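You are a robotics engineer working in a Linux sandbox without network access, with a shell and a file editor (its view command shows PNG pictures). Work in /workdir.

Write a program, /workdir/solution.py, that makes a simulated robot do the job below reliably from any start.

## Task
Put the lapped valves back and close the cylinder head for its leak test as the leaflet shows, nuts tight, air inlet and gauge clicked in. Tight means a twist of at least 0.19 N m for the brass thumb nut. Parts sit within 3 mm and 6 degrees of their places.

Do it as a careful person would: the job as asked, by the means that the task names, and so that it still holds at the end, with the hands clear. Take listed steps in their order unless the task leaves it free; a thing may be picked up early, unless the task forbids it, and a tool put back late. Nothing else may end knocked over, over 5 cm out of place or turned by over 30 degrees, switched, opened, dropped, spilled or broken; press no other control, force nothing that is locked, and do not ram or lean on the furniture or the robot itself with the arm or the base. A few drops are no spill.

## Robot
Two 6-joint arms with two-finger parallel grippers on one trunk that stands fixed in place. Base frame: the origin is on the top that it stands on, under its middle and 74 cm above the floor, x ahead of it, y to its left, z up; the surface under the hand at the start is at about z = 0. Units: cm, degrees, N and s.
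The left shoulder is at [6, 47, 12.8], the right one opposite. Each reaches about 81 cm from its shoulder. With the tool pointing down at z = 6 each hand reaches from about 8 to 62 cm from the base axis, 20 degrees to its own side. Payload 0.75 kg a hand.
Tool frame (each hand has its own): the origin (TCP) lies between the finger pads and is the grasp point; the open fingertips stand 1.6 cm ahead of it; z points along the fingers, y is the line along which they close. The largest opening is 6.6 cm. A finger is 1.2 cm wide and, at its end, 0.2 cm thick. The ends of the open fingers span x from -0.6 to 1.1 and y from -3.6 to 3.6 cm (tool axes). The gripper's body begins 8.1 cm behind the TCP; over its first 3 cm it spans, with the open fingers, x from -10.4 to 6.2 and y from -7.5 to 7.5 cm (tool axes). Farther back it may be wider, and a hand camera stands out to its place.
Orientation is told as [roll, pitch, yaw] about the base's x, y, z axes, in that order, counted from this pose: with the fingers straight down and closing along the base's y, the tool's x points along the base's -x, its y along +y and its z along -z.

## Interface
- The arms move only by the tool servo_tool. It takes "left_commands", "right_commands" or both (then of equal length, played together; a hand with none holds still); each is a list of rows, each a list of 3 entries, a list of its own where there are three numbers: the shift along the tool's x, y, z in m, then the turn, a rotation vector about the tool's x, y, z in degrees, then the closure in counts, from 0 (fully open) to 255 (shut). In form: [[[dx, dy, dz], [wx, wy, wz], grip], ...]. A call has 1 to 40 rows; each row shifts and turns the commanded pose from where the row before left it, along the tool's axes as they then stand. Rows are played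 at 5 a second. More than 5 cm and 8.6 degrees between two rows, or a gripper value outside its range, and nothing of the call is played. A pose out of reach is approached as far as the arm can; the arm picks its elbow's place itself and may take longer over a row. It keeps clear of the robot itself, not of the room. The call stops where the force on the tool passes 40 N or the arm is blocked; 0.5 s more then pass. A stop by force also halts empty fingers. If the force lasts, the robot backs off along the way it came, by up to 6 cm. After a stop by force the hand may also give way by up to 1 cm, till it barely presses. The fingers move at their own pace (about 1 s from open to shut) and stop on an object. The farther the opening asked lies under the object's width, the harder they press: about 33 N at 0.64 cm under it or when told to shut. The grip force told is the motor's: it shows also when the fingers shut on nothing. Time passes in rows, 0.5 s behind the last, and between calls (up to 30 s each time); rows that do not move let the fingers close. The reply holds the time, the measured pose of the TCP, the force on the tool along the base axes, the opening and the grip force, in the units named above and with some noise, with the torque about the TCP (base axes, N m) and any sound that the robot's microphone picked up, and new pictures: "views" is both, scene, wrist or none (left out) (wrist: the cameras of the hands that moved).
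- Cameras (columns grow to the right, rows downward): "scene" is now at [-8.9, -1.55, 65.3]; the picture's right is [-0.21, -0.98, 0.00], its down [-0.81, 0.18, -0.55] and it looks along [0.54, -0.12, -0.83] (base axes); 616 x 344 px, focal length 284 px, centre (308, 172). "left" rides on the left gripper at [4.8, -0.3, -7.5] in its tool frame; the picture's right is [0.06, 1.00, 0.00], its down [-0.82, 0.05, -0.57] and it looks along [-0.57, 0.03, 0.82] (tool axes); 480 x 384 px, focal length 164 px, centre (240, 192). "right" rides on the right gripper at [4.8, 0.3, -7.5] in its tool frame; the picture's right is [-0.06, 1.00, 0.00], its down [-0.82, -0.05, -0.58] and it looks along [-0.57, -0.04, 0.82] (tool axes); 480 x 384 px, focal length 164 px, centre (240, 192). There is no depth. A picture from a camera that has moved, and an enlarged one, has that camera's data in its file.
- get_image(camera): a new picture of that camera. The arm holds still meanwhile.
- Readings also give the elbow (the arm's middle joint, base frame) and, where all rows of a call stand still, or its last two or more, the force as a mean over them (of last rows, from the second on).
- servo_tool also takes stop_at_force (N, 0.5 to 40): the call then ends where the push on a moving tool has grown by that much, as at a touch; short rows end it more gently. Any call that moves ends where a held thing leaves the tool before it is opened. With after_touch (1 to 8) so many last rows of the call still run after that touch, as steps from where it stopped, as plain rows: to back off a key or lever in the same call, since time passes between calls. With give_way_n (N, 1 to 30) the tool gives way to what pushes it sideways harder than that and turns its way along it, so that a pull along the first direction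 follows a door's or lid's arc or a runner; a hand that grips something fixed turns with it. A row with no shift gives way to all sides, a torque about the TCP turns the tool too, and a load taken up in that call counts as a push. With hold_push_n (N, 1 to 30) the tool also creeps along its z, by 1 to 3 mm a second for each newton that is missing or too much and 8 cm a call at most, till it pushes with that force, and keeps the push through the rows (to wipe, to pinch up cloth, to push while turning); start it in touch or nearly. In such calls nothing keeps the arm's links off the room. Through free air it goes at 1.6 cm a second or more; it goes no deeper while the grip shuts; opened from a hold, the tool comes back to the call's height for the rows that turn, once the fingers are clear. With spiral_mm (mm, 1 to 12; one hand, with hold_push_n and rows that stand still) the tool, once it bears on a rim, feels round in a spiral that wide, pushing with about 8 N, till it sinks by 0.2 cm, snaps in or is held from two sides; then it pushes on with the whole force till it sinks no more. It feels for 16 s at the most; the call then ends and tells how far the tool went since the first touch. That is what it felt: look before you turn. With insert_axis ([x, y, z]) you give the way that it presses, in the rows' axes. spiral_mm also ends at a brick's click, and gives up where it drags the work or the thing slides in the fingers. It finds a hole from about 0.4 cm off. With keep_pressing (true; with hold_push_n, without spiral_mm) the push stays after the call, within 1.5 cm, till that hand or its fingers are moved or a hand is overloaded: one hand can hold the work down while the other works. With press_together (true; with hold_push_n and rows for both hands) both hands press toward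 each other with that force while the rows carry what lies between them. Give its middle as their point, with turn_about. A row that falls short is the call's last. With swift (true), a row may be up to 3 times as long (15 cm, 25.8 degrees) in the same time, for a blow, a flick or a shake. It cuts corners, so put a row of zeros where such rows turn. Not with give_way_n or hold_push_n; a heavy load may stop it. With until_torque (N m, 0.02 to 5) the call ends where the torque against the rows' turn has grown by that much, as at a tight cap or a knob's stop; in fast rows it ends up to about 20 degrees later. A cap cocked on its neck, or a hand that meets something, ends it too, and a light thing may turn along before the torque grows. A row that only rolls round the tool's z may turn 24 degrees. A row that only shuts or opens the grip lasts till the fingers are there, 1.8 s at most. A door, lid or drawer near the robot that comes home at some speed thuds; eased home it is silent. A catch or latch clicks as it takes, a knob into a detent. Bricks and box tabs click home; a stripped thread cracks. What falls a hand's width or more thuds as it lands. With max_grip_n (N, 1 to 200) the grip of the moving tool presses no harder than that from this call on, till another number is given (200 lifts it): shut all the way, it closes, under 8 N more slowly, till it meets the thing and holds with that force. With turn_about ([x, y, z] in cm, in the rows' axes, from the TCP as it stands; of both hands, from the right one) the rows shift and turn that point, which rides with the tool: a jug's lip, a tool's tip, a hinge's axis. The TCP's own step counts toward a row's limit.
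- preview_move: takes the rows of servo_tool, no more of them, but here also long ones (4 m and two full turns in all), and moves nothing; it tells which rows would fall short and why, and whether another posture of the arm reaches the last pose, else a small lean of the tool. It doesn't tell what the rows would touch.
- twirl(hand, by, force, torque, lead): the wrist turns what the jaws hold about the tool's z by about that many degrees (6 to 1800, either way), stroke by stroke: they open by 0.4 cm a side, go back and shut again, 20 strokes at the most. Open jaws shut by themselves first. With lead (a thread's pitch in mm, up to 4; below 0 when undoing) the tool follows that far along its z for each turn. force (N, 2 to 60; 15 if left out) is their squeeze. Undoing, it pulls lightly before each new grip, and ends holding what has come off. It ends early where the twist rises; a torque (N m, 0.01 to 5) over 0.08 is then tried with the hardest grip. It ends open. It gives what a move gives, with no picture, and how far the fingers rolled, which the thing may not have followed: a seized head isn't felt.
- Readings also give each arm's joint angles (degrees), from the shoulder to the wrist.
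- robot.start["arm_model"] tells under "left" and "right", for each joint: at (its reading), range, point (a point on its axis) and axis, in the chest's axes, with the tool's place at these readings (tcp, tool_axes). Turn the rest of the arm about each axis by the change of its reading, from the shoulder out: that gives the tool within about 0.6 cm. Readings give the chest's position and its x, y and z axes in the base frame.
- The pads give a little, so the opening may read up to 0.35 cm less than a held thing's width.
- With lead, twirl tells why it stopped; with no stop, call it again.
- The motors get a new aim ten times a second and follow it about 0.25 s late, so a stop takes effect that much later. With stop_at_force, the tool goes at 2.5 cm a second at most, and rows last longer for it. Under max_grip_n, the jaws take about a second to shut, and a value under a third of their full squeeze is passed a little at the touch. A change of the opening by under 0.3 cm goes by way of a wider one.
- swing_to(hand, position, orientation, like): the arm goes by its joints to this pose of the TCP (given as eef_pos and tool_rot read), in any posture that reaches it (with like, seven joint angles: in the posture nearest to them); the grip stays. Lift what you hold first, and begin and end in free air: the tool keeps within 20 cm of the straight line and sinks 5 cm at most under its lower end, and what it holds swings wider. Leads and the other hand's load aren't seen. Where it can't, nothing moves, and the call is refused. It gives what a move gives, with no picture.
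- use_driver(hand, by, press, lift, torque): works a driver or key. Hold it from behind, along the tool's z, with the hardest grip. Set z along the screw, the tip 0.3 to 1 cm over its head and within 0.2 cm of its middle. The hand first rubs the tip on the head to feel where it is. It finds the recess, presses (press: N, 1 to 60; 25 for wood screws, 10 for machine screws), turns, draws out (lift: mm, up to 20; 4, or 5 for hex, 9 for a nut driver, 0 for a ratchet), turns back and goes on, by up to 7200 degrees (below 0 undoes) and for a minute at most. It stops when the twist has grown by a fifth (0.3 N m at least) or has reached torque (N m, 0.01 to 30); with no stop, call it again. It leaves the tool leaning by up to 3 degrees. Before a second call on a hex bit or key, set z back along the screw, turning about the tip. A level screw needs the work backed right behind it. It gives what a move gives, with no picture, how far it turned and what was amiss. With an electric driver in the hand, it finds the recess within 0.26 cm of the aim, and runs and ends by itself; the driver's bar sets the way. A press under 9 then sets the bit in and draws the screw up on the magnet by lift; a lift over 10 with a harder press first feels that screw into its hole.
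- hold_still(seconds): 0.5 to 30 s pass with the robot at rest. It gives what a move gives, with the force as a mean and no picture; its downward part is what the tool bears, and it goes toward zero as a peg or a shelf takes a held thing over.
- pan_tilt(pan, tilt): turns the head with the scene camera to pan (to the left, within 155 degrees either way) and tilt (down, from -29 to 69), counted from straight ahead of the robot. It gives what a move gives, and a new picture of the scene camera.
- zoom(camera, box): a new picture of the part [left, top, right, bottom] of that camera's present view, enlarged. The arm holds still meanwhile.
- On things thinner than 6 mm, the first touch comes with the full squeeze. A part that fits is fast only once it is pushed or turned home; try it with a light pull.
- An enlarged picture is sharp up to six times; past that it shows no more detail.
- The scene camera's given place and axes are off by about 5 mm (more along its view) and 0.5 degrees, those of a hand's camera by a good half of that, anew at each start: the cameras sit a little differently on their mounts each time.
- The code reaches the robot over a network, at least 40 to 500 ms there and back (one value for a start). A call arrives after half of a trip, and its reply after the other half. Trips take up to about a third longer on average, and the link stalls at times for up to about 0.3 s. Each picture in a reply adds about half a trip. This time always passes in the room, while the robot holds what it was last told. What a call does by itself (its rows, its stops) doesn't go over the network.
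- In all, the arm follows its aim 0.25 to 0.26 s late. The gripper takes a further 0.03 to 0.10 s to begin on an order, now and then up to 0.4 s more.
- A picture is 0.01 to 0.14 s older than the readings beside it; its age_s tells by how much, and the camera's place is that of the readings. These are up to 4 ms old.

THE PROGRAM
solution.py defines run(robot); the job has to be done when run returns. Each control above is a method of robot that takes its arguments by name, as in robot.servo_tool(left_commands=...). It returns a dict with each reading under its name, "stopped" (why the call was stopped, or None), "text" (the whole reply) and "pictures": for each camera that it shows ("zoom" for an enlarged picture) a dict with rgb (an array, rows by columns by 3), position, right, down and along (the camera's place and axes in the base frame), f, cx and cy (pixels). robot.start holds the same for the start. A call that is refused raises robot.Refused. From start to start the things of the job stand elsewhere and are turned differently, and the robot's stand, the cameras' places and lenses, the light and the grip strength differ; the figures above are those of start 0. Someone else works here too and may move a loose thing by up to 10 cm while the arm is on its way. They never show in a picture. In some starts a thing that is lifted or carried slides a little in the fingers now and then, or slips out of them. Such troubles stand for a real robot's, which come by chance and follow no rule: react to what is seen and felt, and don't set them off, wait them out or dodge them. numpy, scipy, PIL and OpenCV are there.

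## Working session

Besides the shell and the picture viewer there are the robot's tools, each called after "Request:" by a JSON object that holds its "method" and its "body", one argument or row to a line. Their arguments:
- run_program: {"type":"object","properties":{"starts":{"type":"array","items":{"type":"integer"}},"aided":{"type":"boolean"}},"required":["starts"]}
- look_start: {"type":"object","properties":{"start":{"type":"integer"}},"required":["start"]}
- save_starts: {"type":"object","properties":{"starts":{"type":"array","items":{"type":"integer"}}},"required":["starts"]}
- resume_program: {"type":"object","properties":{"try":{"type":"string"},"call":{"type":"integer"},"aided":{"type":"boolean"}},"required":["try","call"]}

Start 0 reads:
clock: 0.0
left_eef_pos: [30.05, 47.01, 32.52]
left_tool_rot: [0.2, 0.6, 0.1]
left_force: [0.1, -0.4, 0.4]
left_torque: [-0.01, 0.04, 0.02]
left_finger_gap: 6.58
left_grip_force: 0.1
left_joint angles: [0.2, -19.1, 0.0, 90.9, -0.2, 108.9, 0.1]
left_elbow: [1.85, 47.13, 43.13]
right_eef_pos: [25.06, -33.57, 35.42]
right_tool_rot: [-0.4, 0.4, 0.1]
right_force: [-0.1, 0.5, -0.2]
right_torque: [0.01, 0.07, 0.05]
right_finger_gap: 6.59
right_grip_force: 0.1
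right_joint angles: [35.3, -18.6, 0.0, 84.5, -0.1, 114.7, 35.1]
right_elbow: [2.98, -49.28, 43.12]
chest position: [0.02, 0.01, 12.81]
chest axes: [[1.0, 0.0004, 0.0], [-0.0004, 1.0, 0.0], [0.0, 0.0, 1.0]]
head pan, tilt: [-12.3, 56.3]
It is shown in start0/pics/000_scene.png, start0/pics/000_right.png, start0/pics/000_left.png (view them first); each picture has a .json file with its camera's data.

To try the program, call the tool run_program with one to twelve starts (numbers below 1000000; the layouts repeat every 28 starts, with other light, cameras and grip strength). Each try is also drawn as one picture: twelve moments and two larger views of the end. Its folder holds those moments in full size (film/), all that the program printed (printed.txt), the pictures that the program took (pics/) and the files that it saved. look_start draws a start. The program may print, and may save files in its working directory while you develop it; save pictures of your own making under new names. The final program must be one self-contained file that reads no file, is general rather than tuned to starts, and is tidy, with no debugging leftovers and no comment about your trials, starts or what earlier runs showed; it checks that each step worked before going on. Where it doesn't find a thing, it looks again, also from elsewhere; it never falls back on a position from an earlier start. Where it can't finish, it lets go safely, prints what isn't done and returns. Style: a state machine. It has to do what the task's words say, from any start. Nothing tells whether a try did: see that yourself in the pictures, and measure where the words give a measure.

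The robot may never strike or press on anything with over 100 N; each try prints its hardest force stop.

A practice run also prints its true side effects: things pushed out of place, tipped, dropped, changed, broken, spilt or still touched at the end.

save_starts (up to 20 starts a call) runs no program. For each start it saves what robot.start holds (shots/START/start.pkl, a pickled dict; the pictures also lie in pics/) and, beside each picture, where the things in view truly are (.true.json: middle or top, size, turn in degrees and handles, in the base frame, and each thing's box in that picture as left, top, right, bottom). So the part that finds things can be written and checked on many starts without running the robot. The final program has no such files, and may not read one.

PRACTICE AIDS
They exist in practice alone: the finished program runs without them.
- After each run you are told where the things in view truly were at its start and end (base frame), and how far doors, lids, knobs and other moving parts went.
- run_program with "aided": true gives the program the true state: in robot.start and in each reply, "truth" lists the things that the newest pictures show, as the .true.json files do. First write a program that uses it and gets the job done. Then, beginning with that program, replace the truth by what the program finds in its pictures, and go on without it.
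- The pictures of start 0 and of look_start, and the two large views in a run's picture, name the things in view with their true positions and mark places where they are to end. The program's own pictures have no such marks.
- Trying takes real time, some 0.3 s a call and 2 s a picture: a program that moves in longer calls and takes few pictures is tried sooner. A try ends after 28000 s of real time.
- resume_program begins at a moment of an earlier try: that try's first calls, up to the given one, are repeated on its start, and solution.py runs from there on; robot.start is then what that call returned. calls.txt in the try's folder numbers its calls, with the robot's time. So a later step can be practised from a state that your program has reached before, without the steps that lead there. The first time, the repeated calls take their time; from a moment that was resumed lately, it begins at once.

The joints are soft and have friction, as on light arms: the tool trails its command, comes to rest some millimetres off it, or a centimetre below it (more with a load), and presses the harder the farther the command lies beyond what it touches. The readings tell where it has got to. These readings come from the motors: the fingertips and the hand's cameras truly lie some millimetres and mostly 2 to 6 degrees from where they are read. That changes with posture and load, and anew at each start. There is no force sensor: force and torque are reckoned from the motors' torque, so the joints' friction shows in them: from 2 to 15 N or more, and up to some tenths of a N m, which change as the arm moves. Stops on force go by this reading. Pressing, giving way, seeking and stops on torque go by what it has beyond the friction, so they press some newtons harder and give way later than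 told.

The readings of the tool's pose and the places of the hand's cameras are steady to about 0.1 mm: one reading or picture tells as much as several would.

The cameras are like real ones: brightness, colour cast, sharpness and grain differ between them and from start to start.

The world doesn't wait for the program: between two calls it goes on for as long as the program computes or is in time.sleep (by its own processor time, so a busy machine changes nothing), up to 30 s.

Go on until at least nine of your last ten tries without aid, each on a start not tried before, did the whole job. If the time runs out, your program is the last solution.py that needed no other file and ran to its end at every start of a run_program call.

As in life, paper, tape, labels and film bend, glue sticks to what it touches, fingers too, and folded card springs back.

```bash
cd /workdir; ls -laR . | head -100; nproc; free -g; python3 --version
```

```text
.:
total 16
drwxr-xr-x  4 agent agent 4096 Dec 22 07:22 .
drwxr-xr-x 22 root  root  4096 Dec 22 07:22 ..
drwxr-xr-x  2 agent agent 4096 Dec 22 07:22 pics
drwxr-xr-x  3 agent agent 4096 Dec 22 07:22 start0

./pics:
total 8
drwxr-xr-x 2 agent agent 4096 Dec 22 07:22 .
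drwxr-xr-x 4 agent agent 4096 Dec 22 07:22 ..

./start0:
total 12
drwxr-xr-x 3 agent agent 4096 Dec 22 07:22 .
drwxr-xr-x 4 agent agent 4096 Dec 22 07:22 ..
drwxr-xr-x 2 agent agent 4096 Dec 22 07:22 pics

./start0/pics:
total 896
drwxr-xr-x 2 agent agent   4096 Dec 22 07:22 .
drwxr-xr-x 3 agent agent   4096 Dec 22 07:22 ..
-rw-r--r-- 1 agent agent    195 Jan  1  1970 000_left.json
-rw-r--r-- 1 agent agent 263035 Jan  1  1970 000_left.png
-rw-r--r-- 1 agent agent    197 Jan  1  1970 000_right.json
-rw-r--r-- 1 agent agent 258914 Jan  1  1970 000_right.png
-rw-r--r-- 1 agent agent    193 Jan  1  1970 000_scene.json
-rw-r--r-- 1 agent agent 367005 Jan  1  1970 000_scene.png
2
               total        used        free      shared  buff/cache   available
Mem:               3           0           3           0           0           3
Swap:              0           0           0
Python 3.13.15
```

View /workdir/start0/pics/000_scene.png

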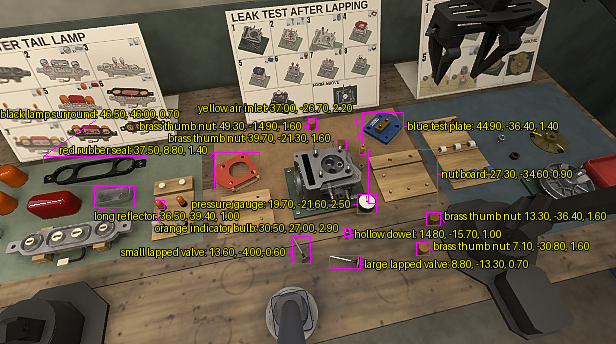

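View /workdir/start0/pics/000_right.png

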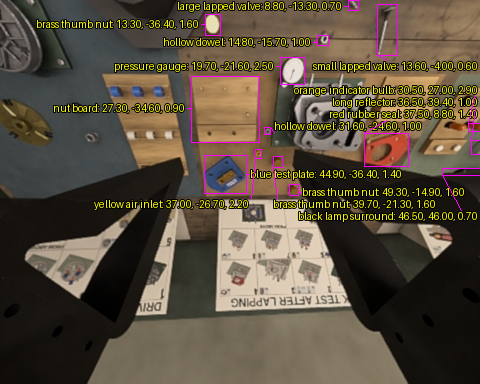

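View /workdir/start0/pics/000_left.png

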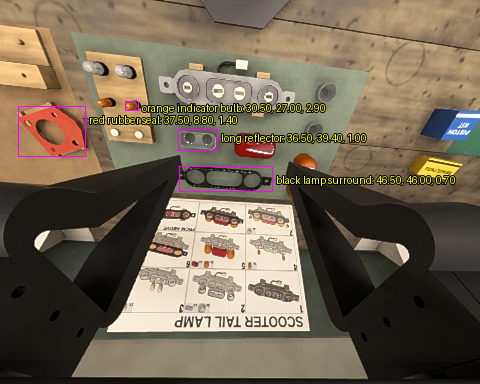

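```bash
cd /workdir; cat start0/pics/*.json; python3 -c "
import numpy, scipy, cv2, PIL; print(numpy.__version__, scipy.__version__, cv2.__version__, PIL.__version__)"; pip list 2>/dev/null
```

```text
{"position": [25.33, 46.71, 40.02], "right": [-0.0612, 0.9981, 0.0035], "down": [0.8229, 0.0485, 0.5661], "along": [0.5648, 0.0375, -0.8244], "f": 164.5, "cx": 240.0, "cy": 192.0, "age_s": 0.044}{"position": [20.27, -33.23, 42.96], "right": [0.0582, 0.9983, -0.0084], "down": [0.8209, -0.0431, 0.5696], "along": [0.5682, -0.0401, -0.822], "f": 164.5, "cx": 240.0, "cy": 192.0, "age_s": 0.042}{"position": [-8.9, -1.55, 65.3], "right": [-0.212, -0.9773, 0.0], "down": [-0.8132, 0.1764, -0.5547], "along": [0.5421, -0.1176, -0.8321], "f": 284.1, "cx": 308.0, "cy": 172.0, "age_s": 0.034}2.3.5 1.16.1 4.12.0 12.3.0
```

Request:
{"method": "save_starts", "body": {
  "starts": [0,1,2,3,4,5,6,7,8,9,10,11,12,13]
}}

```text
shots/0: start.pkl, pics/000_scene.true.json, pics/000_right.true.json, pics/000_left.true.json
shots/1: start.pkl, pics/000_scene.true.json, pics/000_right.true.json, pics/000_left.true.json
shots/2: start.pkl, pics/000_scene.true.json, pics/000_right.true.json, pics/000_left.true.json
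shots/3: start.pkl, pics/000_scene.true.json, pics/000_right.true.json, pics/000_left.true.json
shots/4: start.pkl, pics/000_scene.true.json, pics/000_right.true.json, pics/000_left.true.json
shots/5: start.pkl, pics/000_scene.true.json, pics/000_right.true.json, pics/000_left.true.json
shots/6: start.pkl, pics/000_scene.true.json, pics/000_right.true.json, pics/000_left.true.json
shots/7: start.pkl, pics/000_scene.true.json, pics/000_right.true.json, pics/000_left.true.json
shots/8: start.pkl, pics/000_scene.true.json, pics/000_right.true.json, pics/000_left.true.json
shots/9: start.pkl, pics/000_scene.true.json, pics/000_right.true.json, pics/000_left.true.json
shots/10: start.pkl, pics/000_scene.true.json, pics/000_right.true.json, pics/000_left.true.json
shots/11: start.pkl, pics/000_scene.true.json, pics/000_right.true.json, pics/000_left.true.json
shots/12: start.pkl, pics/000_scene.true.json, pics/000_right.true.json, pics/000_left.true.json
shots/13: start.pkl, pics/000_scene.true.json, pics/000_right.true.json, pics/000_left.true.json
```

```bash
cd /workdir; ls -R shots/0; cat shots/0/pics/000_scene.true.json; echo; cat shots/0/pics/000_right.true.json; python3 -c "
import pickle
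d=pickle.load(open('shots/0/start.pkl','rb'))
for k,v in d.items():
    if k=='pictures':
        for c,p in v.items(): print(c,{a:(b if a!='rgb' else b.shape) for a,b in p.items()})
    else: print(k,':',v)
"
```

```text
shots/0:
pics
start.pkl

shots/0/pics:
000_left.json
000_left.png
000_left.true.json
000_right.json
000_right.png
000_right.true.json
000_scene.json
000_scene.png
000_scene.true.json
{"time_s": 0.0, "things": [{"name": "large lapped valve", "centre": [8.8, -13.3, 0.7], "size": [2.5, 2.5, 6.8], "yaw": -26.0, "tilt": 82, "foot_top_z": [-1.2, 2.7], "box": [329, 255, 360, 268]}, {"name": "small lapped valve", "centre": [13.6, -4.0, 0.6], "size": [2.1, 2.1, 6.8], "yaw": -72.0, "tilt": 83, "foot_top_z": [-1.0, 2.3], "box": [292, 236, 310, 263]}, {"name": "hollow dowel", "centre": [14.8, -15.7, 1.0], "size": [1.2, 1.2, 2.0], "yaw": 46.0, "tilt": 0, "foot_top_z": [0.0, 2.0], "box": [344, 228, 350, 236]}, {"name": "hollow dowel", "centre": [31.6, -24.6, 1.0], "size": [1.2, 1.2, 2.0], "yaw": 115.0, "tilt": 0, "foot_top_z": [0.0, 2.0]}, {"name": "red rubber seal", "centre": [37.5, 8.8, 1.4], "size": [10.8, 8.7, 0.3], "yaw": -70.0, "tilt": 0, "foot_top_z": [1.2, 1.5], "box": [214, 152, 259, 189]}, {"name": "blue test plate", "centre": [44.9, -36.4, 1.4], "size": [10.8, 8.7, 2.8], "yaw": 127.0, "tilt": 0, "foot_top_z": [0.0, 2.8], "box": [362, 112, 403, 145]}, {"name": "brass thumb nut", "centre": [7.1, -30.8, 1.6], "size": [2.4, 2.4, 3.2], "yaw": -78.0, "tilt": 0, "foot_top_z": [0.0, 3.2], "box": [416, 242, 429, 255]}, {"name": "brass thumb nut", "centre": [13.3, -36.4, 1.6], "size": [2.4, 2.4, 3.2], "yaw": 76.0, "tilt": 0, "foot_top_z": [0.0, 3.2], "box": [426, 212, 440, 225]}, {"name": "brass thumb nut", "centre": [49.3, -14.9, 1.6], "size": [2.4, 2.4, 3.2], "yaw":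 -113.0, "tilt": 0, "foot_top_z": [0.0, 3.2], "box": [308, 118, 316, 131]}, {"name": "brass thumb nut", "centre": [39.7, -21.3, 1.6], "size": [2.4, 2.4, 3.2], "yaw": -100.0, "tilt": 0, "foot_top_z": [0.0, 3.2], "box": [337, 139, 346, 149]}, {"name": "yellow air inlet", "centre": [37.0, -26.7, 2.2], "size": [1.4, 1.4, 4.3], "yaw": 5.0, "tilt": 0, "foot_top_z": [0.0, 4.3], "box": [359, 143, 365, 154]}, {"name": "pressure gauge", "centre": [19.7, -21.6, 2.5], "size": [4.2, 4.2, 5.0], "yaw": 121.0, "tilt": 0, "foot_top_z": [0.0, 5.0], "box": [357, 194, 376, 213]}, {"name": "long reflector", "centre": [36.5, 39.4, 1.0], "size": [8.4, 3.6, 2.0], "yaw": -90.0, "tilt": 0, "foot_top_z": [0.0, 2.0], "box": [94, 186, 134, 207]}, {"name": "nut board", "centre": [27.3, -34.6, 0.9], "size": [14.2, 13.6, 1.7], "yaw": -90.0, "tilt": 0, "foot_top_z": [0.0, 1.7], "box": [368, 149, 437, 203]}, {"name": "orange indicator bulb", "centre": [30.5, 27.0, 2.9], "size": [1.5, 1.5, 3.7], "yaw": -90.0, "tilt": 0, "foot_top_z": [1.0, 4.7], "box": [155, 200, 164, 209]}, {"name": "black lamp surround", "centre": [46.5, 46.0, 0.7], "size": [26.1, 5.7, 1.4], "yaw": -90.0, "tilt": 0, "foot_top_z": [0.0, 1.4], "box": [43, 156, 147, 185]}]}
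{"time_s": 0.0, "things": [{"name": "large lapped valve", "centre": [8.8, -13.3, 0.7], "size": [2.5, 2.5, 6.8], "yaw": -26.0, "tilt": 82, "foot_top_z": [-1.2, 2.7], "box": [348, 0, 358, 10]}, {"name": "small lapped valve", "centre": [13.6, -4.0, 0.6], "size": [2.1, 2.1, 6.8], "yaw": -72.0, "tilt": 83, "foot_top_z": [-1.0, 2.3], "box": [377, 4, 397, 55]}, {"name": "hollow dowel", "centre": [14.8, -15.7, 1.0], "size": [1.2, 1.2, 2.0], "yaw": 46.0, "tilt": 0, "foot_top_z": [0.0, 2.0], "box": [317, 35, 328, 45]}, {"name": "hollow dowel", "centre": [31.6, -24.6, 1.0], "size": [1.2, 1.2, 2.0], "yaw": 115.0, "tilt": 0, "foot_top_z": [0.0, 2.0], "box": [264, 127, 270, 134]}, {"name": "red rubber seal", "centre": [37.5, 8.8, 1.4], "size": [10.8, 8.7, 0.3], "yaw": -70.0, "tilt": 0, "foot_top_z": [1.2, 1.5], "box": [364, 133, 408, 166]}, {"name": "blue test plate", "centre": [44.9, -36.4, 1.4], "size": [10.8, 8.7, 2.8], "yaw": 127.0, "tilt": 0, "foot_top_z": [0.0, 2.8], "box": [204, 155, 246, 193]}, {"name": "brass thumb nut", "centre": [7.1, -30.8, 1.6], "size": [2.4, 2.4, 3.2], "yaw": -78.0, "tilt": 0, "foot_top_z": [0.0, 3.2]}, {"name": "brass thumb nut", "centre": [13.3, -36.4, 1.6], "size": [2.4, 2.4, 3.2], "yaw": 76.0, "tilt": 0, "foot_top_z": [0.0, 3.2], "box": [205, 14, 220, 35]}, {"name": "brass thumb nut", "centre": [49.3, -14.9, 1.6], "size": [2.4, 2.4, 3.2], "yaw": -113.0, "tilt": 0, "foot_top_z": [0.0, 3.2], "box": [289, 184, 298, 195]}, {"name": "brass thumb nut", "centre": [39.7, -21.3, 1.6], "size": [2.4, 2.4, 3.2], "yaw": -100.0, "tilt": 0, "foot_top_z": [0.0, 3.2], "box": [273, 156, 282, 167]}, {"name": "yellow air inlet", "centre": [37.0, -26.7, 2.2], "size": [1.4, 1.4, 4.3], "yaw": 5.0, "tilt": 0, "foot_top_z": [0.0, 4.3], "box": [255, 149, 261, 158]}, {"name":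 "pressure gauge", "centre": [19.7, -21.6, 2.5], "size": [4.2, 4.2, 5.0], "yaw": 121.0, "tilt": 0, "foot_top_z": [0.0, 5.0], "box": [280, 57, 304, 84]}, {"name": "long reflector", "centre": [36.5, 39.4, 1.0], "size": [8.4, 3.6, 2.0], "yaw": -90.0, "tilt": 0, "foot_top_z": [0.0, 2.0], "box": [471, 140, 480, 154]}, {"name": "nut board", "centre": [27.3, -34.6, 0.9], "size": [14.2, 13.6, 1.7], "yaw": -90.0, "tilt": 0, "foot_top_z": [0.0, 1.7], "box": [191, 76, 259, 142]}, {"name": "orange indicator bulb", "centre": [30.5, 27.0, 2.9], "size": [1.5, 1.5, 3.7], "yaw": -90.0, "tilt": 0, "foot_top_z": [1.0, 4.7], "box": [468, 123, 480, 131]}, {"name": "black lamp surround", "centre": [46.5, 46.0, 0.7], "size": [26.1, 5.7, 1.4], "yaw": -90.0, "tilt": 0, "foot_top_z": [0.0, 1.4], "box": [442, 168, 480, 175]}]}stopped : None
text : clock: 0.0
left_eef_pos: [30.05, 47.01, 32.52]
left_tool_rot: [0.2, 0.6, 0.1]
left_force: [0.1, -0.4, 0.4]
left_torque: [-0.01, 0.04, 0.02]
left_finger_gap: 6.58
left_grip_force: 0.1
left_joint angles: [0.2, -19.1, 0.0, 90.9, -0.2, 108.9, 0.1]
left_elbow: [1.85, 47.13, 43.13]
right_eef_pos: [25.06, -33.57, 35.42]
right_tool_rot: [-0.4, 0.4, 0.1]
right_force: [-0.1, 0.5, -0.2]
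right_torque: [0.01, 0.07, 0.05]
right_finger_gap: 6.59
right_grip_force: 0.1
right_joint angles: [35.3, -18.6, 0.0, 84.5, -0.1, 114.7, 35.1]
right_elbow: [2.98, -49.28, 43.12]
chest position: [0.02, 0.01, 12.81]
chest axes: [[1.0, 0.0004, 0.0], [-0.0004, 1.0, 0.0], [0.0, 0.0, 1.0]]
head pan, tilt: [-12.3, 56.3]
clock : 0.0
left_eef_pos : [30.05, 47.01, 32.52]
left_tool_rot : [0.2, 0.6, 0.1]
left_force : [0.1, -0.4, 0.4]
left_torque : [-0.01, 0.04, 0.02]
left_finger_gap : 6.58
left_grip_force : 0.1
left_joint angles : [0.2, -19.1, 0.0, 90.9, -0.2, 108.9, 0.1]
left_elbow : [1.85, 47.13, 43.13]
right_eef_pos : [25.06, -33.57, 35.42]
right_tool_rot : [-0.4, 0.4, 0.1]
right_force : [-0.1, 0.5, -0.2]
right_torque : [0.01, 0.07, 0.05]
right_finger_gap : 6.59
right_grip_force : 0.1
right_joint angles : [35.3, -18.6, 0.0, 84.5, -0.1, 114.7, 35.1]
right_elbow : [2.98, -49.28, 43.12]
chest position : [0.02, 0.01, 12.81]
chest axes : [[1.0, 0.0004, 0.0], [-0.0004, 1.0, 0.0], [0.0, 0.0, 1.0]]
head pan, tilt : [-12.3, 56.3]
scene {'position': array([-8.9 , -1.55, 65.3 ]), 'right': array([-0.212 , -0.9773,  0.    ]), 'down': array([-0.8132,  0.1764, -0.5547]), 'along': array([ 0.5421, -0.1176, -0.8321]), 'f': 284.1, 'cx': 308.0, 'cy': 172.0, 'age_s': 0.034, 'rgb': (344, 616, 3)}
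right {'position': array([ 20.27, -33.23,  42.96]), 'right': array([ 0.0582,  0.9983, -0.0084]), 'down': array([ 0.8209, -0.0431,  0.5696]), 'along': array([ 0.5682, -0.0401, -0.822 ]), 'f': 164.5, 'cx': 240.0, 'cy': 192.0, 'age_s': 0.042, 'rgb': (384, 480, 3)}
left {'position': array([25.33, 46.71, 40.02]), 'right': array([-0.0612,  0.9981,  0.0035]), 'down': array([0.8229, 0.0485, 0.5661]), 'along': array([ 0.5648,  0.0375, -0.8244]), 'f': 164.5, 'cx': 240.0, 'cy': 192.0, 'age_s': 0.044, 'rgb': (384, 480, 3)}
arm_model : {'left': {'at': [0.17, -19.1, 0.0, 90.86, -0.19, 108.93, 0.13], 'range': [[-175.0, 175.0], [-104.0, 70.0], [0.0, 0.0], [2.0, 178.0], [-175.0, 175.0], [-105.0, 126.0], [-175.0, 175.0]], 'point': [[6.0, 47.0, -4.8], [6.0, 47.0, 0.0], [6.0, 47.0, 0.0], [1.81, 47.01, 30.3], [20.8, 46.96, 36.56], [30.3, 46.93, 39.69], [30.18, 46.96, 29.22]], 'axis': [[0.0, 0.0, -1.0], [0.0029, 1.0, 0.0], [0.0, 0.0, 0.0], [0.0029, 1.0, 0.0], [-0.9497, 0.0028, -0.3131], [0.0019, 1.0, 0.0031], [0.0119, -0.0031, 0.9999]], 'slides': [False, False, False, False, False, False, False], 'tcp': [30.07, 46.99, 19.72], 'tool_axes': [[-0.9999, -0.0011, 0.0111], [-0.0011, 1.0, 0.0031], [-0.0111, 0.0031, -0.9999]]}, 'right': {'at': [35.29, -18.55, 0.0, 84.47, -0.12, 114.7, 35.13], 'range': [[-175.0, 175.0], [-104.0, 70.0], [0.0, 0.0], [2.0, 178.0], [-175.0, 175.0], [-105.0, 126.0], [-175.0, 175.0]], 'point': [[6.0, -47.0, -4.8], [6.0, -47.0, 0.0], [6.0, -47.0, 0.0], [2.82, -49.25, 30.34], [17.72, -38.71, 38.5], [25.17, -33.43, 42.58], [25.09, -33.51, 32.11]], 'axis': [[0.0, 0.0, 1.0], [-0.5777, 0.8163, 0.0], [0.0, 0.0, 0.0], [-0.5777, 0.8163, 0.0], [0.7452, 0.5274, 0.4081], [-0.577, 0.8168, -0.002], [-0.0076, -0.0078, -0.9999]], 'slides': [False, False, False, False, False, False, False],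 'tcp': [25.03, -33.59, 22.61], 'tool_axes': [[-1.0, -0.0011, 0.0068], [-0.0012, 1.0, -0.0078], [-0.0068, -0.0078, -0.9999]]}}
```

Request:
{"method": "save_starts", "body": {
  "starts": [14,15,16,17,18,19,20,21,22,23,24,25,26,27]
}}

```text
shots/14: start.pkl, pics/000_scene.true.json, pics/000_right.true.json, pics/000_left.true.json
shots/15: start.pkl, pics/000_scene.true.json, pics/000_right.true.json, pics/000_left.true.json
shots/16: start.pkl, pics/000_scene.true.json, pics/000_right.true.json, pics/000_left.true.json
shots/17: start.pkl, pics/000_scene.true.json, pics/000_right.true.json, pics/000_left.true.json
shots/18: start.pkl, pics/000_scene.true.json, pics/000_right.true.json, pics/000_left.true.json
shots/19: start.pkl, pics/000_scene.true.json, pics/000_right.true.json, pics/000_left.true.json
shots/20: start.pkl, pics/000_scene.true.json, pics/000_right.true.json, pics/000_left.true.json
shots/21: start.pkl, pics/000_scene.true.json, pics/000_right.true.json, pics/000_left.true.json
shots/22: start.pkl, pics/000_scene.true.json, pics/000_right.true.json, pics/000_left.true.json
shots/23: start.pkl, pics/000_scene.true.json, pics/000_right.true.json, pics/000_left.true.json
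shots/24: start.pkl, pics/000_scene.true.json, pics/000_right.true.json, pics/000_left.true.json
shots/25: start.pkl, pics/000_scene.true.json, pics/000_right.true.json, pics/000_left.true.json
shots/26: start.pkl, pics/000_scene.true.json, pics/000_right.true.json, pics/000_left.true.json
shots/27: start.pkl, pics/000_scene.true.json, pics/000_right.true.json, pics/000_left.true.json
```

```bash
cd /workdir; cat > solution.py <<'EOF'
from PIL import Image
def run(robot):
    def sv(r, n):
        Image.fromarray(r["pictures"]["zoom"]["rgb"]).save(n + ".png")
        print(n, {k: v for k, v in r["pictures"]["zoom"].items() if k != "rgb"}, r["pictures"]["zoom"]["rgb"].shape, r["clock"])
    sv(robot.zoom(camera="scene", box=[220, 0, 395, 125]), "leaf")
    r = robot.pan_tilt(pan=-10, tilt=33)
    print(r["text"])
    sv(robot.zoom(camera="scene", box=[220, 90, 395, 225]), "leaf2")
    for i, b in enumerate([[230, 115, 310, 165], [300, 115, 380, 165], [230, 145, 310, 195], [300, 145, 380, 195], [265, 175, 345, 225]]):
        sv(robot.zoom(camera="scene", box=b), "leafz%d" % i)
    r = robot.pan_tilt(pan=-12.3, tilt=56.3)
    sv(robot.zoom(camera="scene", box=[275, 135, 385, 235]), "head")
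    sv(robot.zoom(camera="scene", box=[190, 130, 300, 260]), "seal")
    sv(robot.zoom(camera="scene", box=[320, 100, 420, 170]), "plate")
    sv(robot.zoom(camera="scene", box=[280, 215, 380, 280]), "valves")
    sv(robot.zoom(camera="scene", box=[360, 140, 460, 265]), "nuts")
EOF
```

```text
(no output)
```

Request:
{"method": "run_program", "body": {
  "starts": [0],
  "aided": true
}}

```text
start 0: the program crashed; ended at 0 s after 1 calls; force stops 0; side effects: none; picture: runs/003_start0/film.png
truly, at the start (base frame, cm): large lapped valve middle [8.8, -13.3, 0.7], turned -26.0 degrees; small lapped valve middle [13.6, -4.0, 0.6], turned -72.0 degrees; hollow dowel middle [14.8, -15.7, 1.0], turned 46.0 degrees; hollow dowel middle [31.6, -24.6, 1.0], turned 115.0 degrees; red rubber seal middle [37.5, 8.8, 1.4], turned -70.0 degrees; blue test plate middle [44.9, -36.4, 1.4], turned 127.0 degrees; brass thumb nut middle [7.1, -30.8, 1.6], turned -78.0 degrees; brass thumb nut middle [13.3, -36.4, 1.6], turned 76.0 degrees; brass thumb nut middle [49.3, -14.9, 1.6], turned -113.0 degrees; brass thumb nut middle [39.7, -21.3, 1.6], turned -100.0 degrees; yellow air inlet middle [37.0, -26.7, 2.2], turned 5.0 degrees; pressure gauge middle [19.7, -21.6, 2.5], turned 121.0 degrees; long reflector middle [36.5, 39.4, 1.0], turned -90.0 degrees; nut board middle [27.3, -34.6, 0.9], turned -90.0 degrees; orange indicator bulb middle [30.5, 27.0, 2.9], turned -90.0 degrees; black lamp surround middle [46.5, 46.0, 0.7], turned -90.0 degrees
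truly, at the end (base frame, cm): large lapped valve middle [8.8, -13.3, 0.7], turned -26.0 degrees; small lapped valve middle [13.6, -4.0, 0.6], turned -72.0 degrees; hollow dowel middle [14.8, -15.7, 1.0], turned 46.0 degrees; hollow dowel middle [31.6, -24.6, 1.0], turned 115.0 degrees; red rubber seal middle [37.5, 8.8, 1.4], turned -70.0 degrees; blue test plate middle [44.9, -36.4, 1.4], turned 127.0 degrees; brass thumb nut middle [7.1, -30.8, 1.6], turned -78.0 degrees; brass thumb nut middle [13.3, -36.4, 1.6], turned 76.0 degrees; brass thumb nut middle [49.3, -14.9, 1.6], turned -113.0 degrees; brass thumb nut middle [39.7, -21.3, 1.6], turned -100.0 degrees; yellow air inlet middle [37.0, -26.7, 2.2], turned 5.0 degrees; pressure gauge middle [19.7, -21.6, 2.5], turned 121.0 degrees; long reflector middle [36.5, 39.4, 1.0], turned -90.0 degrees; nut board middle [27.3, -34.6, 0.9], turned -90.0 degrees; orange indicator bulb middle [30.5, 27.0, 2.9], turned -90.0 degrees; black lamp surround middle [46.5, 46.0, 0.7], turned -90.0 degrees
Traceback (most recent call last):
  File "solution.py", line 6, in run
    sv(robot.zoom(camera="scene", box=[220, 0, 395, 125]), "leaf")
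    ~~^^^^^^^^^^^^^^^^^^^^^^^^^^^^^^^^^^^^^^^^^^^^^^^^^^^^^^^^^^^^
  File "solution.py", line 5, in sv
    print(n, {k: v for k, v in r["pictures"]["zoom"].items() if k != "rgb"}, r["pictures"]["zoom"]["rgb"].shape, r["clock"])
                                                                                                                 ~^^^^^^^^^
KeyError: 'clock'
```

Request:
{"method": "run_program", "body": {
  "starts": [0],
  "aided": true
}}

```text
start 0: the program ran to its end; ended at 5 s after 14 calls; force stops 0; side effects: none; picture: runs/004_start0/film.png
truly, at the start (base frame, cm): large lapped valve middle [8.8, -13.3, 0.7], turned -26.0 degrees; small lapped valve middle [13.6, -4.0, 0.6], turned -72.0 degrees; hollow dowel middle [14.8, -15.7, 1.0], turned 46.0 degrees; hollow dowel middle [31.6, -24.6, 1.0], turned 115.0 degrees; red rubber seal middle [37.5, 8.8, 1.4], turned -70.0 degrees; blue test plate middle [44.9, -36.4, 1.4], turned 127.0 degrees; brass thumb nut middle [7.1, -30.8, 1.6], turned -78.0 degrees; brass thumb nut middle [13.3, -36.4, 1.6], turned 76.0 degrees; brass thumb nut middle [49.3, -14.9, 1.6], turned -113.0 degrees; brass thumb nut middle [39.7, -21.3, 1.6], turned -100.0 degrees; yellow air inlet middle [37.0, -26.7, 2.2], turned 5.0 degrees; pressure gauge middle [19.7, -21.6, 2.5], turned 121.0 degrees; long reflector middle [36.5, 39.4, 1.0], turned -90.0 degrees; nut board middle [27.3, -34.6, 0.9], turned -90.0 degrees; orange indicator bulb middle [30.5, 27.0, 2.9], turned -90.0 degrees; black lamp surround middle [46.5, 46.0, 0.7], turned -90.0 degrees
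truly, at the end (base frame, cm): large lapped valve middle [8.8, -13.3, 0.7], turned -26.0 degrees; small lapped valve middle [13.6, -4.0, 0.6], turned -72.0 degrees; hollow dowel middle [14.8, -15.7, 1.0], turned 46.0 degrees; hollow dowel middle [31.6, -24.6, 1.0], turned 115.0 degrees; red rubber seal middle [37.5, 8.8, 1.4], turned -70.0 degrees; blue test plate middle [44.9, -36.4, 1.4], turned 127.0 degrees; brass thumb nut middle [7.1, -30.8, 1.6], turned -78.0 degrees; brass thumb nut middle [13.3, -36.4, 1.6], turned 76.0 degrees; brass thumb nut middle [49.3, -14.9, 1.6], turned -113.0 degrees; brass thumb nut middle [39.7, -21.3, 1.6], turned -100.0 degrees; yellow air inlet middle [37.0, -26.7, 2.2], turned 5.0 degrees; pressure gauge middle [19.7, -21.6, 2.5], turned 121.0 degrees; long reflector middle [36.5, 39.4, 1.0], turned -90.0 degrees; nut board middle [27.3, -34.6, 0.9], turned -90.0 degrees; orange indicator bulb middle [30.5, 27.0, 2.9], turned -90.0 degrees; black lamp surround middle [46.5, 46.0, 0.7], turned -90.0 degrees
'text', '6.88 times; it has an f, cx and cy of its own', 'truth', 'pictures']
leafz3 {'position': array([-6.93, -1.61, 68.72]), 'right': array([-0.1741, -0.9847,  0.    ]), 'down': array([-0.5349,  0.0946, -0.8396]), 'along': array([ 0.8268, -0.1462, -0.5432]), 'f': 1954.6, 'cx': 87.8, 'cy': 185.8, 'age_s': 0.031} (344, 616, 3) None ['stopped', 'text', '6.88 times; it has an f, cx and cy of its own', 'truth', 'pictures']
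leafz4 {'position': array([-6.93, -1.61, 68.72]), 'right': array([-0.1741, -0.9847,  0.    ]), 'down': array([-0.5349,  0.0946, -0.8396]), 'along': array([ 0.8268, -0.1462, -0.5432]), 'f': 1954.6, 'cx': 328.6, 'cy': -20.6, 'age_s': 0.044} (344, 616, 3) None ['stopped', 'text', '6.88 times; it has an f, cx and cy of its own', 'truth', 'pictures']
head {'position': array([-8.91, -1.55, 65.29]), 'right': array([-0.2138, -0.9769,  0.    ]), 'down': array([-0.8134,  0.178 , -0.5537]), 'along': array([ 0.5409, -0.1184, -0.8327]), 'f': 977.3, 'cx': 232.3, 'cy': 127.3, 'age_s': 0.051} (344, 616, 3) None ['stopped', 'text', '3.44 times; it has an f, cx and cy of its own', 'truth', 'pictures']
seal {'position': array([-8.91, -1.55, 65.29]), 'right': array([-0.2138, -0.9769,  0.    ]), 'down': array([-0.8135,  0.1781, -0.5537]), 'along': array([ 0.5409, -0.1184, -0.8327]), 'f': 751.8, 'cx': 474.7, 'cy': 111.1, 'age_s': 0.031} (344, 616, 3) None ['stopped', 'text', '2.65 times; it has an f, cx and cy of its own', 'truth', 'pictures']
plate {'position': array([-8.91, -1.55, 65.29]), 'right': array([-0.2138, -0.9769,  0.    ]), 'down': array([-0.8135,  0.1781, -0.5537]), 'along': array([ 0.5409, -0.1184, -0.8327]), 'f': 1396.1, 'cx': 3.3, 'cy': 353.8, 'age_s': 0.054} (344, 616, 3) None ['stopped', 'text', '4.91 times; it has an f, cx and cy of its own', 'truth', 'pictures']
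valves {'position': array([-8.91, -1.55, 65.29]), 'right': array([-0.2138, -0.9769,  0.    ]), 'down': array([-0.8135,  0.1781, -0.5537]), 'along': array([ 0.5409, -0.1184, -0.8327]), 'f': 1503.5, 'cx': 191.6, 'cy': -227.6, 'age_s': 0.045} (344, 616, 3) None ['stopped', 'text', '5.29 times; it has an f, cx and cy of its own', 'truth', 'pictures']
nuts {'position': array([-8.91, -1.55, 65.29]), 'right': array([-0.2138, -0.9769,  0.    ]), 'down': array([-0.8135,  0.1781, -0.5537]), 'along': array([ 0.5409, -0.1184, -0.8327]), 'f': 781.8, 'cx': 27.3, 'cy': 88.1, 'age_s': 0.035} (344, 616, 3) None ['stopped', 'text', '2.75 times; it has an f, cx and cy of its own', 'truth', 'pictures']
```

```bash
cd /workdir; cat runs/004_start0/calls.txt; cut -c1-300 runs/004_start0/printed.txt | head -40; mkdir -p v; python3 -c "
from PIL import Image
ims=[Image.open('runs/004_start0/%s.png'%n) for n in ['leaf2','leafz0','leafz1','leafz2','leafz3','leafz4']]
W=Image.new('RGB',(616*2,344*3))
for i,m in enumerate(ims): W.paste(m,((i%2)*616,(i//2)*344))
W.save('v/a.png')
ims=[Image.open('runs/004_start0/%s.png'%n) for n in ['leaf','head','seal','plate','valves','nuts']]
W=Image.new('RGB',(616*2,344*3))
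for i,m in enumerate(ims): W.paste(m,((i%2)*616,(i//2)*344))
W.save('v/b.png')
"
```

```text
1 0.1 s zoom
2 1.5 s pan_tilt
3 1.6 s zoom
4 1.8 s zoom
5 2.0 s zoom
6 2.1 s zoom
7 2.3 s zoom
8 2.5 s zoom
9 4.0 s pan_tilt
10 4.0 s zoom
11 4.2 s zoom
12 4.4 s zoom
13 4.6 s zoom
14 4.8 s zoom
leaf {'position': array([-8.9 , -1.55, 65.3 ]), 'right': array([-0.2123, -0.9772,  0.    ]), 'down': array([-0.8131,  0.1767, -0.5547]), 'along': array([ 0.542 , -0.1178, -0.8321]), 'f': 781.8, 'cx': 309.4, 'cy': 473.3, 'age_s': 0.051} (344, 616, 3) None ['stopped', 'text', '2.75 times; it has an f,
clock: 1.5
left_eef_pos: [30.07, 47.0, 32.52]
left_tool_rot: [0.2, 0.6, 0.1]
left_force: [-2.9, -0.9, -3.0]
left_torque: [0.05, -0.21, 0.03]
left_finger_gap: 6.58
left_grip_force: 0.2
left_joint angles: [0.2, -19.1, 0.0, 90.9, -0.2, 108.9, 0.1]
left_elbow: [1.85, 47.13, 43.13]
right_eef_pos: [25.05, -33.57, 35.42]
right_tool_rot: [-0.4, 0.4, 0.1]
right_force: [-0.9, -0.5, -0.2]
right_torque: [-0.02, 0.12, 0.02]
right_finger_gap: 6.59
right_grip_force: 0.2
right_joint angles: [35.3, -18.6, 0.0, 84.5, -0.1, 114.7, 35.1]
right_elbow: [2.98, -49.28, 43.12]
chest position: [0.02, 0.01, 12.81]
chest axes: [[1.0, 0.0, 0.0], [0.0, 1.0, 0.0], [0.0, 0.0, 1.0]]
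head pan, tilt: [-10.0, 32.9]
leaf2 {'position': array([-6.93, -1.61, 68.72]), 'right': array([-0.1741, -0.9847,  0.    ]), 'down': array([-0.5349,  0.0946, -0.8396]), 'along': array([ 0.8268, -0.1462, -0.5432]), 'f': 723.9, 'cx': 309.3, 'cy': 208.9, 'age_s': 0.024} (344, 616, 3) None ['stopped', 'text', '2.55 times; it has an f
leafz0 {'position': array([-6.93, -1.61, 68.72]), 'right': array([-0.1741, -0.9847,  0.    ]), 'down': array([-0.5349,  0.0946, -0.8396]), 'along': array([ 0.8268, -0.1462, -0.5432]), 'f': 1954.6, 'cx': 569.4, 'cy': 392.2, 'age_s': 0.048} (344, 616, 3) None ['stopped', 'text', '6.88 times; it has an
leafz1 {'position': array([-6.93, -1.61, 68.72]), 'right': array([-0.1741, -0.9847,  0.    ]), 'down': array([-0.5349,  0.0946, -0.8396]), 'along': array([ 0.8268, -0.1462, -0.5432]), 'f': 1954.6, 'cx': 87.8, 'cy': 392.2, 'age_s': 0.028} (344, 616, 3) None ['stopped', 'text', '6.88 times; it has an 
leafz2 {'position': array([-6.93, -1.61, 68.72]), 'right': array([-0.1741, -0.9847,  0.    ]), 'down': array([-0.5349,  0.0946, -0.8396]), 'along': array([ 0.8268, -0.1462, -0.5432]), 'f': 1954.6, 'cx': 569.4, 'cy': 185.8, 'age_s': 0.051} (344, 616, 3) None ['stopped', 'text', '6.88 times; it has an
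leafz3 {'position': array([-6.93, -1.61, 68.72]), 'right': array([-0.1741, -0.9847,  0.    ]), 'down': array([-0.5349,  0.0946, -0.8396]), 'along': array([ 0.8268, -0.1462, -0.5432]), 'f': 1954.6, 'cx': 87.8, 'cy': 185.8, 'age_s': 0.031} (344, 616, 3) None ['stopped', 'text', '6.88 times; it has an 
leafz4 {'position': array([-6.93, -1.61, 68.72]), 'right': array([-0.1741, -0.9847,  0.    ]), 'down': array([-0.5349,  0.0946, -0.8396]), 'along': array([ 0.8268, -0.1462, -0.5432]), 'f': 1954.6, 'cx': 328.6, 'cy': -20.6, 'age_s': 0.044} (344, 616, 3) None ['stopped', 'text', '6.88 times; it has an
head {'position': array([-8.91, -1.55, 65.29]), 'right': array([-0.2138, -0.9769,  0.    ]), 'down': array([-0.8134,  0.178 , -0.5537]), 'along': array([ 0.5409, -0.1184, -0.8327]), 'f': 977.3, 'cx': 232.3, 'cy': 127.3, 'age_s': 0.051} (344, 616, 3) None ['stopped', 'text', '3.44 times; it has an f,
seal {'position': array([-8.91, -1.55, 65.29]), 'right': array([-0.2138, -0.9769,  0.    ]), 'down': array([-0.8135,  0.1781, -0.5537]), 'along': array([ 0.5409, -0.1184, -0.8327]), 'f': 751.8, 'cx': 474.7, 'cy': 111.1, 'age_s': 0.031} (344, 616, 3) None ['stopped', 'text', '2.65 times; it has an f,
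plate {'position': array([-8.91, -1.55, 65.29]), 'right': array([-0.2138, -0.9769,  0.    ]), 'down': array([-0.8135,  0.1781, -0.5537]), 'along': array([ 0.5409, -0.1184, -0.8327]), 'f': 1396.1, 'cx': 3.3, 'cy': 353.8, 'age_s': 0.054} (344, 616, 3) None ['stopped', 'text', '4.91 times; it has an f,
valves {'position': array([-8.91, -1.55, 65.29]), 'right': array([-0.2138, -0.9769,  0.    ]), 'down': array([-0.8135,  0.1781, -0.5537]), 'along': array([ 0.5409, -0.1184, -0.8327]), 'f': 1503.5, 'cx': 191.6, 'cy': -227.6, 'age_s': 0.045} (344, 616, 3) None ['stopped', 'text', '5.29 times; it has a
nuts {'position': array([-8.91, -1.55, 65.29]), 'right': array([-0.2138, -0.9769,  0.    ]), 'down': array([-0.8135,  0.1781, -0.5537]), 'along': array([ 0.5409, -0.1184, -0.8327]), 'f': 781.8, 'cx': 27.3, 'cy': 88.1, 'age_s': 0.035} (344, 616, 3) None ['stopped', 'text', '2.75 times; it has an f, c
```

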